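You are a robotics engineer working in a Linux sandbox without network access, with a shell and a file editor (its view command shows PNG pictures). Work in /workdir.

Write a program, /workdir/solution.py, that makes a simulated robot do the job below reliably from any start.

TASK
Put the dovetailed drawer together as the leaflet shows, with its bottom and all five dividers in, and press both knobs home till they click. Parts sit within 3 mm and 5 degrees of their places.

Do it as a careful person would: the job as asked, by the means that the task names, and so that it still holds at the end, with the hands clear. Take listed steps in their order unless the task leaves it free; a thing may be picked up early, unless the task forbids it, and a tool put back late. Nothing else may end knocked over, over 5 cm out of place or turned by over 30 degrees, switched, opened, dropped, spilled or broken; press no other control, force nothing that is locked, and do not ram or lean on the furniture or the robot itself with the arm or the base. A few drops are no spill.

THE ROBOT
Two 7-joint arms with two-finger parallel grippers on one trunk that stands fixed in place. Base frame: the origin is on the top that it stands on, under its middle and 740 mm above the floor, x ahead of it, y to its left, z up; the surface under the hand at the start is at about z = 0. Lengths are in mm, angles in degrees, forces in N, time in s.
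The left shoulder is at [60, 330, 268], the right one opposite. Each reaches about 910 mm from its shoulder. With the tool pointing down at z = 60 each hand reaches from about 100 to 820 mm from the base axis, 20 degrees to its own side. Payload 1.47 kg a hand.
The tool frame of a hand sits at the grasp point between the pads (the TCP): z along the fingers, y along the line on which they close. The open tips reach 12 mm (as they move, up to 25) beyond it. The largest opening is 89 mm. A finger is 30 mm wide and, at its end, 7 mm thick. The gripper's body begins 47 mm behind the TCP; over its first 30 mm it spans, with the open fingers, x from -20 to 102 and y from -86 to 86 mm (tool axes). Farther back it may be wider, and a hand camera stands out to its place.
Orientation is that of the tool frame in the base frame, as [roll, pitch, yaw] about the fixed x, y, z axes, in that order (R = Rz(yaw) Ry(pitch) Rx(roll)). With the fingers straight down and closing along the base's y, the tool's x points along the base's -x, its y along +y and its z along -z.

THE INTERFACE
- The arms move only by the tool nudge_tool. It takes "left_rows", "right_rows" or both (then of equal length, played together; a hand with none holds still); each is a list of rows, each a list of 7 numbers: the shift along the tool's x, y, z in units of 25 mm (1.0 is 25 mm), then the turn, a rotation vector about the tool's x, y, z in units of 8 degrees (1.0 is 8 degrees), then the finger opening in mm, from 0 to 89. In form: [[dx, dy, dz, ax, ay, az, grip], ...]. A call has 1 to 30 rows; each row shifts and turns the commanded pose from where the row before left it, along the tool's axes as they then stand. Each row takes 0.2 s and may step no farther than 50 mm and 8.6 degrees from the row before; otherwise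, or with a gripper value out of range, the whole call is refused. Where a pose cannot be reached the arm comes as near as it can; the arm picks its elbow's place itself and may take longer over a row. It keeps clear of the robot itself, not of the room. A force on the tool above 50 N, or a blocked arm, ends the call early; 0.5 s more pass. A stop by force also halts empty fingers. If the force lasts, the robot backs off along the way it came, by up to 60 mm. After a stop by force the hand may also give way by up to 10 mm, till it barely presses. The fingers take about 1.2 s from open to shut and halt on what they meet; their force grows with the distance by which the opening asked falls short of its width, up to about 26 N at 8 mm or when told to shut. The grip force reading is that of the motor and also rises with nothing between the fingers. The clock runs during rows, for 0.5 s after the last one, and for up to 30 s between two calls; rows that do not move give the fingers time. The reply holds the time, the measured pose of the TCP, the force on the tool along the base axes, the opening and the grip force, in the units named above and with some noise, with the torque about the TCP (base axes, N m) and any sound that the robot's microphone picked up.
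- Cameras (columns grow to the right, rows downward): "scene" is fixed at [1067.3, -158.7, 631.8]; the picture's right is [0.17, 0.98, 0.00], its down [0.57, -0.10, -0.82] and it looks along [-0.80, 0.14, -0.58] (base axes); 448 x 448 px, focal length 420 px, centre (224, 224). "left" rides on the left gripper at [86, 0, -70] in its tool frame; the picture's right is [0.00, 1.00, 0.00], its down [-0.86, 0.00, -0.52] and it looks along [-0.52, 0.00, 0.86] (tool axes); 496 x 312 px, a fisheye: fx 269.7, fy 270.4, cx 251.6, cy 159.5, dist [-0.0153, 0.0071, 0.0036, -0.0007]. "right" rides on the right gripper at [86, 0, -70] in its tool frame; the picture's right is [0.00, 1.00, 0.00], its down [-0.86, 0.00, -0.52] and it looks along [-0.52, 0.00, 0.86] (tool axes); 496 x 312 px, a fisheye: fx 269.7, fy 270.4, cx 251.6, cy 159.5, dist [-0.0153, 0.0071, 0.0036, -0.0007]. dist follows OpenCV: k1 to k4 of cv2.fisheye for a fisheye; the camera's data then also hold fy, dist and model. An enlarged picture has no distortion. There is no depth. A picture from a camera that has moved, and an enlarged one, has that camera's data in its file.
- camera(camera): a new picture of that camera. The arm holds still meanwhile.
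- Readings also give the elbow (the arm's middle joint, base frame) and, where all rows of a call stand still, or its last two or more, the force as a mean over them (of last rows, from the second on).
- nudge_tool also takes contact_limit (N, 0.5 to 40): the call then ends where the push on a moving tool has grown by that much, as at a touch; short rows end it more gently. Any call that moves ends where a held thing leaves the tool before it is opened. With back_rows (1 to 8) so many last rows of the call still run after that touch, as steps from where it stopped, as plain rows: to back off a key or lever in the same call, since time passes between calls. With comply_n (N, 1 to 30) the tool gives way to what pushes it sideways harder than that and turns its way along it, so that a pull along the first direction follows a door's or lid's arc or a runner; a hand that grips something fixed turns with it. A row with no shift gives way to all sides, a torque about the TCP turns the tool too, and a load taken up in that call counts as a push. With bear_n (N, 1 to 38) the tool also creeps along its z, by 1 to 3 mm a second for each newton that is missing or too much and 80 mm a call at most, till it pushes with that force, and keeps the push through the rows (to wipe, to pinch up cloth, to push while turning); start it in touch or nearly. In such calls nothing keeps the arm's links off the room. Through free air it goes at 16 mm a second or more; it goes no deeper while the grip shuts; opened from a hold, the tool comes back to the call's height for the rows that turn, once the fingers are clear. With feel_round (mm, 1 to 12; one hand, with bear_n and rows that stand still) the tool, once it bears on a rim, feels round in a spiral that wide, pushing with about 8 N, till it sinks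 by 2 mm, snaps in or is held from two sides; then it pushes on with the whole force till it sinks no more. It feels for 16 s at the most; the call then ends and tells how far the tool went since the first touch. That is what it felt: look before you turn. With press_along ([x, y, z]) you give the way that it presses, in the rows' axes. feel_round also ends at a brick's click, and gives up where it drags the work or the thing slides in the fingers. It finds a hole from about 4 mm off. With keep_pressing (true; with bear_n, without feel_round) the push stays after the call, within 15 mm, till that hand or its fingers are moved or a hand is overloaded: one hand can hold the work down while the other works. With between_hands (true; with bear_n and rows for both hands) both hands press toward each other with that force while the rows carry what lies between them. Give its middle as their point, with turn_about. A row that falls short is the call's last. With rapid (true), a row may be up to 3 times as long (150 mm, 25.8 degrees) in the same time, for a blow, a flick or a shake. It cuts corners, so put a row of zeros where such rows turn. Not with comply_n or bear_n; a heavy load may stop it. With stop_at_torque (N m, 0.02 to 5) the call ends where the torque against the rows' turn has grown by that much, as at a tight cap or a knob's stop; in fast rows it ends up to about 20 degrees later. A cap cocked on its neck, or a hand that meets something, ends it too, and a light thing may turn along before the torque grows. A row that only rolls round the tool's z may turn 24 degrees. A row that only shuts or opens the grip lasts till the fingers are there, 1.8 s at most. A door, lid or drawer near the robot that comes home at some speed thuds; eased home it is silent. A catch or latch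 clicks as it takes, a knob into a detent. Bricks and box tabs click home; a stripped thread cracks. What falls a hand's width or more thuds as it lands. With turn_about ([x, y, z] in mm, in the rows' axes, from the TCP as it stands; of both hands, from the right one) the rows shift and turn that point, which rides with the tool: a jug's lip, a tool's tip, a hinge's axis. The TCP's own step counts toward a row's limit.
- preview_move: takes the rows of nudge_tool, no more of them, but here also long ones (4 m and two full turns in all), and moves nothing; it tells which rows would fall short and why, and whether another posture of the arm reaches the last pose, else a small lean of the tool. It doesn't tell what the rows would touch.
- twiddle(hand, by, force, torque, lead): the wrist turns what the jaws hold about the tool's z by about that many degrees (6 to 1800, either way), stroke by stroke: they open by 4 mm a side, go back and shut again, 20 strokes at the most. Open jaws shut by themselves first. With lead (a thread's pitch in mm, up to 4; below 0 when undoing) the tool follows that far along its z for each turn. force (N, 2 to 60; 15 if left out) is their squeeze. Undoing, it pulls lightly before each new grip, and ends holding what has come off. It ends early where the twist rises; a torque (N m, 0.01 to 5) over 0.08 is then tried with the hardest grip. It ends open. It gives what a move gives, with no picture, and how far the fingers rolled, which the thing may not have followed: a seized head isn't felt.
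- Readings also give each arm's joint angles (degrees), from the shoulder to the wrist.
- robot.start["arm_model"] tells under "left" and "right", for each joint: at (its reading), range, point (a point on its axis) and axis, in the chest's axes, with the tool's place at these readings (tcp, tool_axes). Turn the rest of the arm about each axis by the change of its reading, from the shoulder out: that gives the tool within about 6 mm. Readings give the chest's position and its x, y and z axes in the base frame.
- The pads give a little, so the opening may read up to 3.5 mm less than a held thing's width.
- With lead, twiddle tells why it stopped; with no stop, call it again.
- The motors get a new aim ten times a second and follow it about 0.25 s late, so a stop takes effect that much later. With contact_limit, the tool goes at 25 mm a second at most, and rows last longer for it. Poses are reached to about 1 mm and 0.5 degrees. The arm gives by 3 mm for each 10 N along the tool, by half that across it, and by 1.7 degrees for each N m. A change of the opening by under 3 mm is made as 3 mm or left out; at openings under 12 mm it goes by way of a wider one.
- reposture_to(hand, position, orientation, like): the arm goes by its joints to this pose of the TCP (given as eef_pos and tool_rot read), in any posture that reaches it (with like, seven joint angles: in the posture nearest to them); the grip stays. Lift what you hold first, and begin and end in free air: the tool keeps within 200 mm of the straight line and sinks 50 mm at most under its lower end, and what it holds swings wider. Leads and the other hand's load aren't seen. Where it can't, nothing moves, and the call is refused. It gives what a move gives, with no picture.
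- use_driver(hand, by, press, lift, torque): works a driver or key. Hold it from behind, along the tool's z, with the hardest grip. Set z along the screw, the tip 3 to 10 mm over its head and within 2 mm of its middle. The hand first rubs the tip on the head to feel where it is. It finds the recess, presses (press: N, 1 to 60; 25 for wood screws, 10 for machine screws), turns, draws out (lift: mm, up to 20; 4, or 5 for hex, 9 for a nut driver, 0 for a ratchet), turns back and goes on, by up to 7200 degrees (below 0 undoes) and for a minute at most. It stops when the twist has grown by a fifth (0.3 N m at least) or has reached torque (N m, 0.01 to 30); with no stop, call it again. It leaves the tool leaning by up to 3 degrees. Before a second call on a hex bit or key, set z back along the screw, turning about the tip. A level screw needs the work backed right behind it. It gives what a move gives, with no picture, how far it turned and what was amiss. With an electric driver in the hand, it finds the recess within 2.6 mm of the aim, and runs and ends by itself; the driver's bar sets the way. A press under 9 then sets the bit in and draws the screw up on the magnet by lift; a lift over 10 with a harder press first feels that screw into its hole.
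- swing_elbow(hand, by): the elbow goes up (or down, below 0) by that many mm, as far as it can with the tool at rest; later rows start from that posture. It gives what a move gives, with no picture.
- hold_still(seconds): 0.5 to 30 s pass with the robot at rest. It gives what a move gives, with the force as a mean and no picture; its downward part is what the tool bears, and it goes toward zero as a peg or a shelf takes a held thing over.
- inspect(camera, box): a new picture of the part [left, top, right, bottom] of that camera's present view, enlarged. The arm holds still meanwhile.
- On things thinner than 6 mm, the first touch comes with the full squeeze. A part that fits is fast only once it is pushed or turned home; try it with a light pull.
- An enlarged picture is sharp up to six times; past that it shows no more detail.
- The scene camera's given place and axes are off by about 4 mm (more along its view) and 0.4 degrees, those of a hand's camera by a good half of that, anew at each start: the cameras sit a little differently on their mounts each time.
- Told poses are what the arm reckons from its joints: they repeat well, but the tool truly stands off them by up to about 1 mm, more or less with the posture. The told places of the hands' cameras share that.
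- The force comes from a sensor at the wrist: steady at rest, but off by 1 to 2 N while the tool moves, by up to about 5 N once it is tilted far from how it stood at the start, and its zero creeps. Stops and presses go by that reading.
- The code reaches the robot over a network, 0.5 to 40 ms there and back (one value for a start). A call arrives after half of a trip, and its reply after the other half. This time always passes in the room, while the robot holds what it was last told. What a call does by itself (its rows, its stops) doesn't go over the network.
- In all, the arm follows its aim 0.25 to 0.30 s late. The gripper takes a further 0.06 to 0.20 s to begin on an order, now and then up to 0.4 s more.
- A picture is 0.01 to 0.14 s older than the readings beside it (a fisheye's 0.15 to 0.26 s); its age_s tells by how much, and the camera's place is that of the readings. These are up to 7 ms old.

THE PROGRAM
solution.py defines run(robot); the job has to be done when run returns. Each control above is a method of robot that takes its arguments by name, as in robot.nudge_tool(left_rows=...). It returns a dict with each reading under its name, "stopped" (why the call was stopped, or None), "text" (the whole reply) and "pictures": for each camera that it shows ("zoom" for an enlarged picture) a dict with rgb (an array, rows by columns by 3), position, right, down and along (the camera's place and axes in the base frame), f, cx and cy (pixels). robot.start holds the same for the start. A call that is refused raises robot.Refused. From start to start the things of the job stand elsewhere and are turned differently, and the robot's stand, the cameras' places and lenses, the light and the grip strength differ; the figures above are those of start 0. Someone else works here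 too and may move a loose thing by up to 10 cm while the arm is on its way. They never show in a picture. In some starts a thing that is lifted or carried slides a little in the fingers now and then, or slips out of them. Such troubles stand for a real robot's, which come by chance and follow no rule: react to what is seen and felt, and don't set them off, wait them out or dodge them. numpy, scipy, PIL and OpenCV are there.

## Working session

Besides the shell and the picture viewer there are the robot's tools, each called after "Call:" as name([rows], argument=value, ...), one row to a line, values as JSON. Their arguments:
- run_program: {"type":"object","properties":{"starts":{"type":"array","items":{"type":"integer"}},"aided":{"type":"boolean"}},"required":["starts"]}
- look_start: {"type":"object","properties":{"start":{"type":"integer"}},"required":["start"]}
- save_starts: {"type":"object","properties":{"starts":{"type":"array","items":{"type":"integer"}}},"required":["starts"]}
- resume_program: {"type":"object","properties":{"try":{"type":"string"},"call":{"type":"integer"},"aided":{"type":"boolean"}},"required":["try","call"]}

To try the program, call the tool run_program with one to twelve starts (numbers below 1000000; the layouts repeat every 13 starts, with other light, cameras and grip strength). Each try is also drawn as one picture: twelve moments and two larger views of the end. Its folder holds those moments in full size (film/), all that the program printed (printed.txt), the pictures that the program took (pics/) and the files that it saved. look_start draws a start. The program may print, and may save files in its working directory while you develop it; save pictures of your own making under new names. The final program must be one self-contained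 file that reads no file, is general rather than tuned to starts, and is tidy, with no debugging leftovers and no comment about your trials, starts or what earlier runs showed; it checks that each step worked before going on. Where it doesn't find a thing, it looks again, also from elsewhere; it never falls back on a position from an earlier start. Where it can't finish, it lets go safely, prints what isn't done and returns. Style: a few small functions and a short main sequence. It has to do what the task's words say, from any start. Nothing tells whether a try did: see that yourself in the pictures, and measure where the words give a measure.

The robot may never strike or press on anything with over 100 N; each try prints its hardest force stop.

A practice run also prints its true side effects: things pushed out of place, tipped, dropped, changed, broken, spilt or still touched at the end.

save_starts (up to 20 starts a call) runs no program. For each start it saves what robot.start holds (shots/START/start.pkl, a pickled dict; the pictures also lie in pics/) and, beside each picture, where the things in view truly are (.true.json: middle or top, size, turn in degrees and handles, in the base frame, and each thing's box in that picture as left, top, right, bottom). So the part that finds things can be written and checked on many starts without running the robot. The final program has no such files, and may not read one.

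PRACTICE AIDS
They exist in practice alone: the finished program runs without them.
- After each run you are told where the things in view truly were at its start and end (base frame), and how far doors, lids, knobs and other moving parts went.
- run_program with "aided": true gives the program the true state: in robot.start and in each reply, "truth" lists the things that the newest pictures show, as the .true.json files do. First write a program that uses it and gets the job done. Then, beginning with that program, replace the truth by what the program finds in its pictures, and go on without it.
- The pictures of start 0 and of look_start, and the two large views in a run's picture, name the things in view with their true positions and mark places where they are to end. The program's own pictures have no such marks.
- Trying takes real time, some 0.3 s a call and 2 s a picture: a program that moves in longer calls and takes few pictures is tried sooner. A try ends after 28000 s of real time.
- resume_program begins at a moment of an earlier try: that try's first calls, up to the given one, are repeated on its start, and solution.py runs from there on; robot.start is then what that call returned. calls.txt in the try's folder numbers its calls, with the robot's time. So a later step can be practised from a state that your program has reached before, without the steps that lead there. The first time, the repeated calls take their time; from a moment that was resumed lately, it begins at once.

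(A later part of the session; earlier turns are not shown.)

View /workdir/pics/m.png

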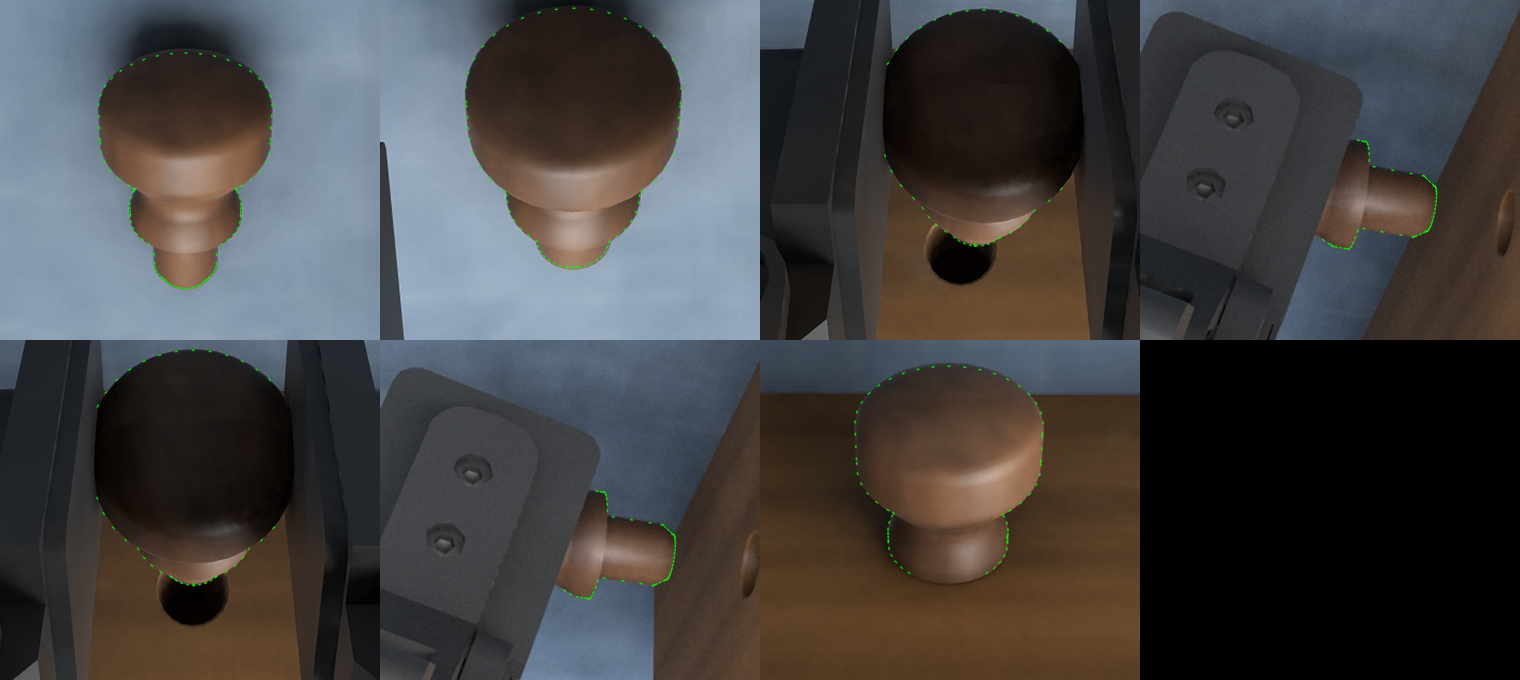

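```bash
cd /workdir && ls -la . src dev && wc -l src/*.py && cat build.py
```

```text
.:
total 124
drwxr-xr-x  8 agent agent  4096 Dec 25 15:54 .
drwxr-xr-x 22 root  root   4096 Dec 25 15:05 ..
-rw-r--r--  1 agent agent   382 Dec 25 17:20 build.py
drwxr-xr-x  2 agent agent  4096 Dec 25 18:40 dev
-rw-r--r--  1 agent agent   400 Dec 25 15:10 mont.py
drwxr-xr-x  2 agent agent  4096 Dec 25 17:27 pics
drwxr-xr-x 57 agent agent  4096 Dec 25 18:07 runs
drwxr-xr-x 15 agent agent  4096 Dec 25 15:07 shots
-rw-r--r--  1 agent agent   425 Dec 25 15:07 show.py
-rw-r--r--  1 agent agent 78532 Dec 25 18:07 solution.py
drwxr-xr-x  2 agent agent  4096 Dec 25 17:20 src
drwxr-xr-x  3 agent agent  4096 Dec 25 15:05 start0

dev:
total 176
drwxr-xr-x 2 agent agent 4096 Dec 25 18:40 .
drwxr-xr-x 8 agent agent 4096 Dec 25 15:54 ..
-rw-r--r-- 1 agent agent 1096 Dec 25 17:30 dbg.py
-rw-r--r-- 1 agent agent  896 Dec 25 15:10 e1.py
-rw-r--r-- 1 agent agent 1511 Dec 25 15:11 e2.py
-rw-r--r-- 1 agent agent 2423 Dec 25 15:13 e3.py
-rw-r--r-- 1 agent agent 1977 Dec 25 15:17 e4.py
-rw-r--r-- 1 agent agent 2328 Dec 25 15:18 e5.py
-rw-r--r-- 1 agent agent 3210 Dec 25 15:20 e6.py
-rw-r--r-- 1 agent agent 3275 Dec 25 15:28 e7.py
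-rw-r--r-- 1 agent agent 4121 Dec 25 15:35 e8.py
-rw-r--r-- 1 agent agent  397 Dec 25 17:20 ed.py
-rw-r--r-- 1 agent agent 1155 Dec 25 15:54 fake.py
-rw-r--r-- 1 agent agent  621 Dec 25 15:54 h1.py
-rw-r--r-- 1 agent agent 3925 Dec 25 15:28 kin.py
-rw-r--r-- 1 agent agent 1281 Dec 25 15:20 kin0.py
-rwxr-xr-x 1 agent agent  355 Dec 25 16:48 lg.sh
-rw-r--r-- 1 agent agent 3096 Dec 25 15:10 lib0.py
-rw-r--r-- 1 agent agent  137 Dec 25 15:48 load.py
-rw-r--r-- 1 agent agent 1868 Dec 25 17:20 rf.py
-rw-r--r-- 1 agent agent 3221 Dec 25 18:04 smoke.py
-rw-r--r-- 1 agent agent  676 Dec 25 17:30 stock.py
-rw-r--r-- 1 agent agent 1793 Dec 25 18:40 stock2.py
-rw-r--r-- 1 agent agent  972 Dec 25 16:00 sv.py
-rw-r--r-- 1 agent agent 1382 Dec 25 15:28 t1.py
-rw-r--r-- 1 agent agent  692 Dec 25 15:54 t2.py
-rw-r--r-- 1 agent agent  575 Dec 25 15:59 t3.py
-rw-r--r-- 1 agent agent  533 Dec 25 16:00 t4.py
-rw-r--r-- 1 agent agent 1526 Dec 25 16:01 t5.py
-rw-r--r-- 1 agent agent 1914 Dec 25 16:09 t6.py
-rw-r--r-- 1 agent agent 5989 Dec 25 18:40 trace.py
-rw-r--r-- 1 agent agent  566 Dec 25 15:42 truth.py
-rw-r--r-- 1 agent agent 1228 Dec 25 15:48 v1.py
-rw-r--r-- 1 agent agent 1950 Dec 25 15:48 v2.py
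-rw-r--r-- 1 agent agent 2051 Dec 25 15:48 v3.py
-rw-r--r-- 1 agent agent  984 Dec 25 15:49 v4.py
-rw-r--r-- 1 agent agent 1451 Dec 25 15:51 v5.py
-rw-r--r-- 1 agent agent  681 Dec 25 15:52 v6.py
-rw-r--r-- 1 agent agent  912 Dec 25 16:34 x1.py
-rw-r--r-- 1 agent agent  749 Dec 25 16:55 x2.py
-rw-r--r-- 1 agent agent 1480 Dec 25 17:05 x3.py
-rw-r--r-- 1 agent agent  758 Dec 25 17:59 x4.py

src:
total 108
drwxr-xr-x 2 agent agent  4096 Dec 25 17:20 .
drwxr-xr-x 8 agent agent  4096 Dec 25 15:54 ..
-rw-r--r-- 1 agent agent  1769 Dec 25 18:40 a_geom.py
-rw-r--r-- 1 agent agent  7402 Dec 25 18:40 b_parts.py
-rw-r--r-- 1 agent agent 10299 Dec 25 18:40 c_vision.py
-rw-r--r-- 1 agent agent  3296 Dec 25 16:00 d_chain.py
-rw-r--r-- 1 agent agent 11394 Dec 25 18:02 e_arm.py
-rw-r--r-- 1 agent agent  3128 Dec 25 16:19 f_ground.py
-rw-r--r-- 1 agent agent  4742 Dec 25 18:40 g_cell.py
-rw-r--r-- 1 agent agent  7158 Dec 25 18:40 h_find.py
-rw-r--r-- 1 agent agent 10211 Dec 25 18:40 i_job.py
-rw-r--r-- 1 agent agent  4719 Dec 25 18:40 j_hands.py
-rw-r--r-- 1 agent agent  6837 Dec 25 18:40 k_fit.py
-rw-r--r-- 1 agent agent 10955 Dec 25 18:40 l_steps.py
   65 src/a_geom.py
  141 src/b_parts.py
  207 src/c_vision.py
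   60 src/d_chain.py
  200 src/e_arm.py
   53 src/f_ground.py
   95 src/g_cell.py
  128 src/h_find.py
  195 src/i_job.py
  110 src/j_hands.py
  139 src/k_fit.py
  247 src/l_steps.py
 1640 total
"""build.py [harness | run:call]: concatenates src/*.py (and dev harnesses) into solution.py"""
import glob,sys
s=''.join(open(f).read() for f in sorted(glob.glob('/workdir/src/[a-z]_*.py')))
for h in sys.argv[1:]: s+='\n'+(f'RESUME={h.split(":")[0]!r},{h.split(":")[1]}' if ':' in h else open(f'/workdir/dev/{h}.py').read())
open('/workdir/solution.py','w').write(s.rstrip()+'\n')
```

```bash
cd /workdir && cat src/a_geom.py src/b_parts.py src/c_vision.py
```

```text
from collections import namedtuple
from contextlib import contextmanager
from itertools import product

import cv2
import numpy as np
from scipy import ndimage
from scipy.spatial.transform import Rotation

inv = np.linalg.inv
norm = np.linalg.norm


class Trouble(Exception):
    """A step did not work."""


# ---------------------------------------------------------------- poses (4 x 4, mm and degrees)

def pose(x=0.0, y=0.0, z=0.0, rx=0.0, ry=0.0, rz=0.0):
    T = np.eye(4)
    T[:3, :3] = Rotation.from_euler("xyz", [rx, ry, rz], degrees=True).as_matrix()
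    T[:3, 3] = x, y, z
    return T


def apply(T, points):
    return np.asarray(points, float) @ T[:3, :3].T + T[:3, 3]


def raised(T, height):
    return pose(z=height) @ T


def turn_of(R):
    return Rotation.from_matrix(R).as_rotvec()


def yaw_of(T):
    return np.degrees(np.arctan2(T[1, 0], T[0, 0]))


def angles_of(T):
    pitch = np.degrees(np.arctan2(-T[2, 0], np.hypot(T[0, 0], T[1, 0])))
    rest = inv(pose(ry=pitch, rz=yaw_of(T))) @ T
    return [float(angle) for angle in (np.degrees(np.arctan2(rest[2, 1], rest[1, 1])), pitch, yaw_of(T))]


def gap(A, B):
    """Distance and angle between two poses."""
    return norm(A[:3, 3] - B[:3, 3]), np.degrees(norm(turn_of(A[:3, :3].T @ B[:3, :3])))


def between(A, B, step, turn):
    """Poses from A (left out) to B, no farther apart than step and turn."""
    distance, angle = gap(A, B)
    n, spin = max(1, int(np.ceil(max(distance / step, angle / turn)))), turn_of(A[:3, :3].T @ B[:3, :3])
    poses = np.linspace(A, B, n + 1)
    poses[:, :3, :3] = A[:3, :3] @ Rotation.from_rotvec(np.linspace(0 * spin, spin, n + 1)).as_matrix()
    return list(poses[1:])


DOWN = pose(ry=180)  # the tool pointing down, its camera looking along x


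# ---------------------------------------------------------------- the parts
# A board has x along it, y through it and z up, from the middle of its lower edge.

class Body:
    """A rigid thing: edges to see it by, boxes that it fills, and its pose on a parent body."""

    def __init__(self, name, size=None, edges=(), boxes=(), local=None, parent=None):
        self.name, self.size, self.parent = name, size, parent
        self.local = np.eye(4) if local is None else local
        self.pivot = np.eye(4)  # its pose in the axes in which it is likely to shift and turn
        self.middle = np.array([0, 0, size[2] / 2 if size else 0])
        self.boxes = np.reshape(boxes, (-1, 2, 3)).astype(float)
        self.points, self.tangents = np.zeros((0, 3)), np.zeros((0, 3))
        for a, b in np.array(edges, float):
            n = int(norm(b - a) / (5 if norm(b - a) > 20 else 1.7))
            self.points = np.vstack([self.points, a + (np.arange(n)[:, None] + 1) / (n + 1) * (b - a)])
            self.tangents = np.vstack([self.tangents, np.tile((b - a) / norm(b - a), (n, 1))])

    def world(self, fixed=()):
        T = fixed[self] if self in fixed else self.local
        return T if self.parent is None else self.parent.world(fixed) @ T

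    def attach(self, parent):
        """Ride on another body from now on, without moving."""
        self.local = self.world() if parent is None else inv(parent.world()) @ self.world()
        self.parent = parent

    def rides(self, other):
        return self is other or self.parent is not None and self.parent.rides(other)

    def corners(self):
        return np.array(list(product(*self.boxes[0].T)))

    def outline(self, eye):
        return self.points, self.tangents


class Knob(Body):
    """A turned knob: x along its axis toward the peg, from the middle of the head's band."""

    PROFILE = np.array([(-7.5, 4), (-6.3, 8.5), (-3.6, 12.4), (3.4, 12.4), (9.6, 7.1), (12, 7), (15.2, 8.4), (17.5, 8.4),
                        (17.5, 4.85), (27.5, 4.85), (29.5, 3.6)])
    LYING = pose(z=12.9, ry=15.5)

    def __init__(self):
        super().__init__("knob", (59, 25, 25), boxes=[((-5, -8, -8), (4, 8, 8)), ((4, -3, -3), (29, 3, 3))])
        self.pivot, self.middle, self.pressed = self.LYING, np.zeros(3), False
        self.points = np.repeat([(-4.0, 0, 0), (12, 0, 0), (27, 0, 0)], 7, axis=0)

    def outline(self, eye):
        """The silhouette as it appears from the eye: of its cones and rims, the points whose rays only graze it."""
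        ring = lambda x, r, angle: np.stack(np.broadcast_arrays(x, r * np.cos(angle), r * np.sin(angle)), -1).reshape(-1, 3)
        a, b = self.PROFILE[:-1], self.PROFILE[1:]
        along, radius = np.vstack([a + s * (b - a) for s in (0.2, 0.5, 0.8)]).T
        dx, dr = np.tile((b - a) / norm(b - a, axis=1)[:, None], (3, 1)).T
        lean = (radius * dx + dr * (eye[0] - along)) / (np.hypot(*eye[1:]) * dx + 1e-9)
        angle = np.arctan2(eye[2], eye[1]) + np.outer([1, -1], np.arccos(np.clip(lean, -1, 1)))
        around = np.linspace(0, 2 * np.pi, 36, endpoint=False)[:, None]
        points = np.vstack([ring(along, radius, angle), ring(*self.PROFILE.T, around)])
        tangents = np.vstack([ring(dx, dr, angle), ring(0, np.ones(len(self.PROFILE)), around + np.pi / 2)])
        rays = points[:, None] + np.arange(-35, 35, 0.5)[:, None] * ((points - eye) / norm(points - eye, axis=1)[:, None])[:, None]
        depth = np.interp(rays[..., 0], *self.PROFILE.T, left=0, right=0) - norm(rays[..., 1:], axis=2)
        keep = depth.max(1) < 0.06
        return points[keep], tangents[keep]


def loop(points):
    return list(zip(points, points[1:] + points[:1]))


def loft(*levels):
    """The edges of a solid that passes through these (z, outline) levels."""
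    rings = [[(x, y, z) for x, y in outline] for z, outline in levels]
    return [edge for ring in rings for edge in loop(ring)] + [edge for a, b in zip(rings, rings[1:]) for edge in zip(a, b)]


def oblong(x, y):
    return [(-x, y), (x, y), (x, -y), (-x, -y)]


def tail(shoulder, end, neck, width):
    return [(shoulder, -neck / 2), (end, -width / 2), (end, width / 2), (shoulder, neck / 2)]


def notch(middle, face, mouth, root, depth):
    """A cut into a face, going toward +x."""
    floor = face - np.sign(face) * depth
    return [(middle - mouth / 2, face), (middle - root / 2, floor), (middle + root / 2, floor), (middle + mouth / 2, face)]


def make_front():
    sockets = notch(-SIDE_X, 9, 8, 11.8, 8.2) + notch(SIDE_X, 9, 8, 11.8, 8.2)
    outline = [(-116, 9)] + sockets + [(116, 9), (116, -9), (-116, -9)]
    holes = [edge for x in (-HOLE_X, HOLE_X) for edge in
             loop([(x + 5.4 * np.cos(a), -9, HOLE_Z + 5.4 * np.sin(a)) for a in np.arange(8) * np.pi / 4])]
    return Body("front", (232, 18, 62), loft((0, outline), (62, outline)) + holes, [((-116, -9, 0), (116, 9, 62))])


def make_side(name, inner):
    """The tail points to -x; inner is the sign of y on the face with the slots and the groove."""
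    y, root = 7 * inner, inner
    cuts = sum((notch(s - SIDE_Y, y, 5.6, 5.6, 3.3) for s in LONG_Y), []) + notch(BACK_Y - SIDE_Y, y, 7.5, 10.3, 6.2)
    outline, full = [(-68, y)] + cuts + [(76, y), (76, -y), (-68, -y)], tail(-68, -76, 7.6, 11.5)
    groove = [(76, y, 7.1), (76, root, 7.1), (76, root, 12.8), (76, y, 12.8), (-68, y, 12.8), (-68, y, 7.1)]
    edges = loft((0, outline), (62, outline)) + loop(groove) + loft((0, tail(-68, -74, 4.6, 7.6)), (8, full), (62, full))
    return Body(name, (152, 14, 62), edges, [((-68, -7, 0), (76, 7, 62)), ((-75.5, -4.5, 5), (-67, 4.5, 62))])


def make_back():
    edges = loft((0, oblong(89.5, 4.7)), (1.3, oblong(90.8, 6)), (48.7, oblong(90.8, 6)), (50, oblong(89.5, 4.7)))
    for s in (-1, 1):
        thin, full = tail(90.8 * s, 94.5 * s, 4, 5.6), tail(90.8 * s, 96.5 * s, 7, 9.8)
        edges += loft((0, thin), (5, full), (45, full), (50, thin))
    return Body("back", (193, 12, 50), edges, [((-90.8, -6, 1), (90.8, 6, 49)), ((-96.5, -4.3, 5), (96.5, 4.3, 45))])


def make_sheet(name, length, height, slots=(), slot_z=0):
    """A 5 mm board with a bevelled lower edge, and 20 mm slots that open at slot_z."""
    x = length / 2
    edges = loft((0, oblong(x - 1.1, 1.4)), (1.1, oblong(x, 2.5)), (height, oblong(x, 2.5)))
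    for wall in [s + d for s in slots for d in (-2.85, 2.85)]:
        edges += loop([(wall, -2.5, slot_z), (wall, 2.5, slot_z), (wall, 2.5, 20), (wall, -2.5, 20)])
    return Body(name, (length, 5, height), edges, [((-x, -2.5, 0.6), (x, 2.5, height))])


def make_rack():
    """The rack, with y toward its far end, and the sheets that stand in it: the bottom, bevel up, then the dividers."""
    rack = Body("rack", (92, 216, 26), boxes=[((-46, -108, 0), (46, 108, 26))])
    sheets = [make_sheet("bottom", 193, 143)] + [make_sheet("long divider", 188, 40, SHORT_X, 40) for _ in LONG_Y]
    sheets += [make_sheet("short divider", 117, 40, np.subtract(LONG_Y, np.mean(LONG_Y)), 0) for _ in SHORT_X]
    sheets[0].pivot = pose(z=143, rx=180)
    for k, sheet in enumerate(sheets):
        sheet.parent, sheet.local = rack, pose(0, 90 - 36 * k, 12) @ sheet.pivot
    return rack, sheets


# The drawer has x along its front, y to the rear and z up, from the foot of the front's inner face.
SIDE_X, SIDE_Y, BACK_Y, HOLE_X, HOLE_Z = 98, 68, 124, 48, 35
LONG_Y, SHORT_X = (39.3, 78.7), (-45.5, 0, 45.5)


# ---------------------------------------------------------------- seeing

def camera_pose(picture):
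    T = pose(*picture["position"])
    T[:3, :3] = Rotation.from_matrix(np.transpose([picture[k] for k in ("right", "down", "along")])).as_matrix()
    return T


class View:
    """A picture, with the camera that took it and the poses that the hands had."""

    def __init__(self, picture, camera, hands):
        self.picture, self.camera, self.hands = picture, camera, hands
        r, g, b = np.log(cv2.GaussianBlur(picture["rgb"].astype(np.float32), (0, 0), 0.7) + 25).transpose(2, 0, 1)
        self.tones = np.dstack([(r + 2 * g + b) / 4, 1.3 * (r - b)])

    def prepare(self, bodies, balls):
        """Make a wide view fit for searching: note the table's colour and mask the robot's own body."""
        r, _, b = np.log(cv2.GaussianBlur(self.picture["rgb"].astype(np.float32), (0, 0), 0.8) + 8).transpose(2, 0, 1)
        self.redness, own = r - b, self.covered(bodies, 3).astype(np.uint8)
        for centre, radius in balls:
            seen = apply(self.frame(), centre)
            if seen[2] > radius:
                size = self.picture["f"] * np.arcsin(radius / norm(seen))
                cv2.circle(own, self.project([centre])[0].astype(int).tolist(), int(size), 1, -1)
        self.own = own > 0
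        counts, edges = np.histogram(self.redness[~self.own], 50, (-0.55, -0.05))
        self.camera.table_tones.append(edges[np.argmax(ndimage.gaussian_filter1d(counts, 3, mode="constant"))])
        return self

    def warmth(self):
        """How much redder than the table top each pixel is; NaN where the robot itself is in the way."""
        return np.where(self.own, np.nan, self.redness - np.median(self.camera.table_tones))

    def covered(self, bodies, margin):
        """The pixels that the boxes of these bodies cover, grown by a margin (mm)."""
        mask, corners = np.zeros(self.tones.shape[:2], np.uint8), np.indices((2, 2, 2)).reshape(3, -1).T
        for body in bodies:
            for low, high in body.boxes + np.array([[-margin], [margin]]):
                long = np.arange(3) == np.argmax(high - low)
                for k in range(6):
                    piece = low + np.where(long, (corners + k) / 6, corners) * (high - low)
                    if apply(self.frame(body), piece)[:, 2].min() > 5:
                        cv2.fillConvexPoly(mask, cv2.convexHull(np.rint(self.project(piece, body)).astype(np.int32)), 1)
        return mask > 0

    def frame(self, body=None):
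        """From the body's axes, or the base's, to the camera's."""
        T = inv(self.camera.world(self.hands))
        return T if body is None else T @ body.world(self.hands)

    def project(self, points, body=None):
        p, (x, y, z) = self.picture, apply(self.frame(body), points).T
        if p.get("model") == "fisheye":
            radius = np.hypot(x, y) + 1e-9
            angle = np.arctan2(radius, z)
            scale = angle * np.polyval([*p["dist"][::-1], 1], np.minimum(angle, 1.3) ** 2) / radius
        else:
            scale = 1 / np.maximum(z, 1e-3)
        return np.stack([p["f"] * x * scale + p["cx"] - 0.5, p.get("fy", p["f"]) * y * scale + p["cy"] - 0.5], -1)

    def inside(self, pixels, margin=2):
        return ((pixels > margin) & (pixels < np.array(self.tones.shape[1::-1]) - 1 - margin)).all(-1)

    def hidden(self, points, bodies):
        """Which points (base frame) lie behind a box of these bodies."""
        eye, behind = self.camera.world(self.hands)[:3, 3], np.zeros(len(points), bool)
        for body in bodies:
            T = inv(body.world(self.hands))
            start = apply(T, eye)
            ray = apply(T, points) - start + 1e-9
            for low, high in body.boxes:
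                t = (np.array([low + 0.3, high - 0.3])[:, None] - start) / ray
                behind |= np.maximum(t.min(0).max(1), 0) < np.minimum(t.max(0).min(1), 1)
        return behind


def sample(image, pixels, border=cv2.BORDER_REPLICATE):
    return cv2.remap(image, pixels.astype(np.float32), None, cv2.INTER_LINEAR, borderMode=border)


class Trace:
    """The visible edge points of one body in one view, and the contrast found across each of them."""

    OFFSETS = np.linspace(-1, 1, 61)

    def __init__(self, view, body, bodies, reach):
        self.view, self.body = view, body
        eye = inv(view.frame(body))[:3, 3]
        points, tangents = body.outline(eye)
        pixels = view.project(points, body)
        along = view.project(points + tangents, body) - pixels
        per_mm = view.picture["f"] / norm(points - eye, axis=1)
        keep = view.inside(pixels, 4) & (norm(along, axis=1) > 0.15 * per_mm)
        keep[keep] = ~view.hidden(apply(body.world(view.hands), points[keep]), bodies)
        self.points, self.pixels, self.per_mm = points[keep], pixels[keep], per_mm[keep]
        self.along = along[keep] / norm(along[keep], axis=1)[:, None]
        self.across = self.along[:, ::-1] * (1, -1)
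        self.span = np.maximum(reach * self.per_mm, 2.5)

    def contrast(self):
        line = self.pixels[:, None] + (self.span[:, None] * self.OFFSETS)[..., None] * self.across[:, None]
        step = (np.maximum(self.span / 30, 0.7)[:, None] * self.across)[:, None]
        change = sum(sample(self.view.tones, line + side + step) - sample(self.view.tones, line + side - step)
                     for side in (self.along[:, None], -self.along[:, None]))
        return norm(change, axis=2) * self.view.inside(line)

    def shift(self):
        """How far the points now lie from where they were traced, in spans."""
        return ((self.view.project(self.points, self.body) - self.pixels) * self.across).sum(1) / self.span


def vote(contrast, slopes, start):
    """The step of the unknowns that lays the most points on edges, by a random search."""
    moving = slopes.any(1)
    if not moving.any():
        return 0
    rng, rows, slopes = np.random.default_rng(0), np.arange(moving.sum()), slopes[moving]
    worth = np.pad(contrast[moving] / (contrast[moving] + 0.25), ((0, 0), (1, 1)))
    best = np.zeros(len(start))
    for spread in (1.5, 1, 1, 0.3):
        shape = (700, len(start))
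        steps = best + rng.normal(size=shape) * spread * 0.1 ** rng.integers(0, 3, shape)
        steps[0] = best
        cells = np.clip(np.rint(steps @ slopes.T * 30).astype(int) + 31, 0, 62)
        best = steps[np.argmax(worth[rows, cells].mean(1) - 0.004 * ((steps + start) ** 2).sum(1))]
    return best


def settle(contrast, slopes, start, span, per_mm):
    """The step of the unknowns that best lays the points on the nearest strong edges."""
    peak = np.argmax(contrast[:, 1:-1] * (contrast[:, 1:-1] >= np.maximum(contrast[:, 2:], contrast[:, :-2]))
                     * np.exp(-Trace.OFFSETS[1:-1] ** 2 * 1.5), 1) + 1
    strength, found = contrast[np.arange(len(peak)), peak], Trace.OFFSETS[peak] * span
    slopes, step = slopes * span[:, None], np.zeros(len(start))
    noise = np.hypot(0.5, 0.15 * per_mm)
    for width in (4, 2, 1.5, 1.5):
        weight = strength ** 2 / (strength ** 2 + 0.02) / (1 + ((found - slopes @ step) / noise / width) ** 2) ** 2
        pull = slopes.T * weight / noise ** 2 / 4
        step = np.linalg.solve(pull @ slopes + np.eye(len(start)), pull @ found - start)
    return step, (strength > 0.1) & (abs(found - slopes @ step) < 2 * noise)


def fit(views, bodies, free, search=0, shown=None):
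    """Shift the free bodies till the edges of the shown ones lie on the pictures' edges.

    free gives for each body how unsure its six coordinates are; search is how far (mm) to look first.
    Returns for each shown body which of its visible edge points were found.
    """
    shown = shown or [b for b in bodies if any(b.rides(f) for f in free) and len(b.points)]
    origin = {b: b.local for b in free}
    unsure = np.array(list(free.values()), float)

    def place(x):
        moves = unsure.copy()
        moves[unsure > 0] *= x
        for body, move in zip(free, moves):
            body.local = origin[body] @ inv(body.pivot) @ pose(*move) @ body.pivot

    x = np.zeros((unsure > 0).sum())
    for reach in ([search, search, search / 3] if search else []) + [2, 1.2, 0.8]:
        traces = [t for t in (Trace(v, b, bodies, reach) for v in views for b in shown) if len(t.points)]
        if not traces:
            return {b: np.zeros(0, bool) for b in shown}
        contrast, slopes = np.vstack([t.contrast() for t in traces]), []
        for nudge in 0.05 * np.eye(len(x)):
            place(x + nudge)
            slopes.append(np.hstack([t.shift() for t in traces]) / 0.05)
        if reach > 2:
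            for mine in (np.nonzero(unsure)[0] == k for k in range(len(free))):
                x[mine] += vote(contrast, np.transpose(slopes)[:, mine], x[mine])
        else:
            step, found = settle(contrast, np.transpose(slopes), x, np.hstack([t.span for t in traces]),
                                 np.hstack([t.per_mm for t in traces]))
            x = x + step
        place(x)
    owner = np.hstack([[shown.index(t.body)] * len(t.points) for t in traces])
    return {b: found[owner == i] for i, b in enumerate(shown)}


def share(found):
    return found.sum() / max(len(found), 20)


def weight(found):
    """The evidence for a fit: the edge points found against those missed."""
    return (found - 0.45).sum()


def refit(views, bodies, free, search):
    """Fit, and search farther where a free body is seen badly. Returns the share of each body's edges that was found."""
    before, found = [b.local for b in free], fit(views, bodies, free, search)
    poor = [b for b in found if (b in free or b.name == "front") and len(found[b]) > 20 and share(found[b]) < 0.7]
    if poor:
        first = [b.local for b in free]
        for body, local in zip(free, before):
            body.local = local
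        fit(views, bodies, {b: np.multiply(free[b], 3 if any(p.rides(b) for p in poor) else 1) for b in free}, 12)
        second = fit(views, bodies, free, 3)
        if sum(map(weight, second.values())) > sum(map(weight, found.values())) + 10:
            found = second
        else:
            for body, local in zip(free, first):
                body.local = local
    return {b: share(found[b]) for b in found}
```

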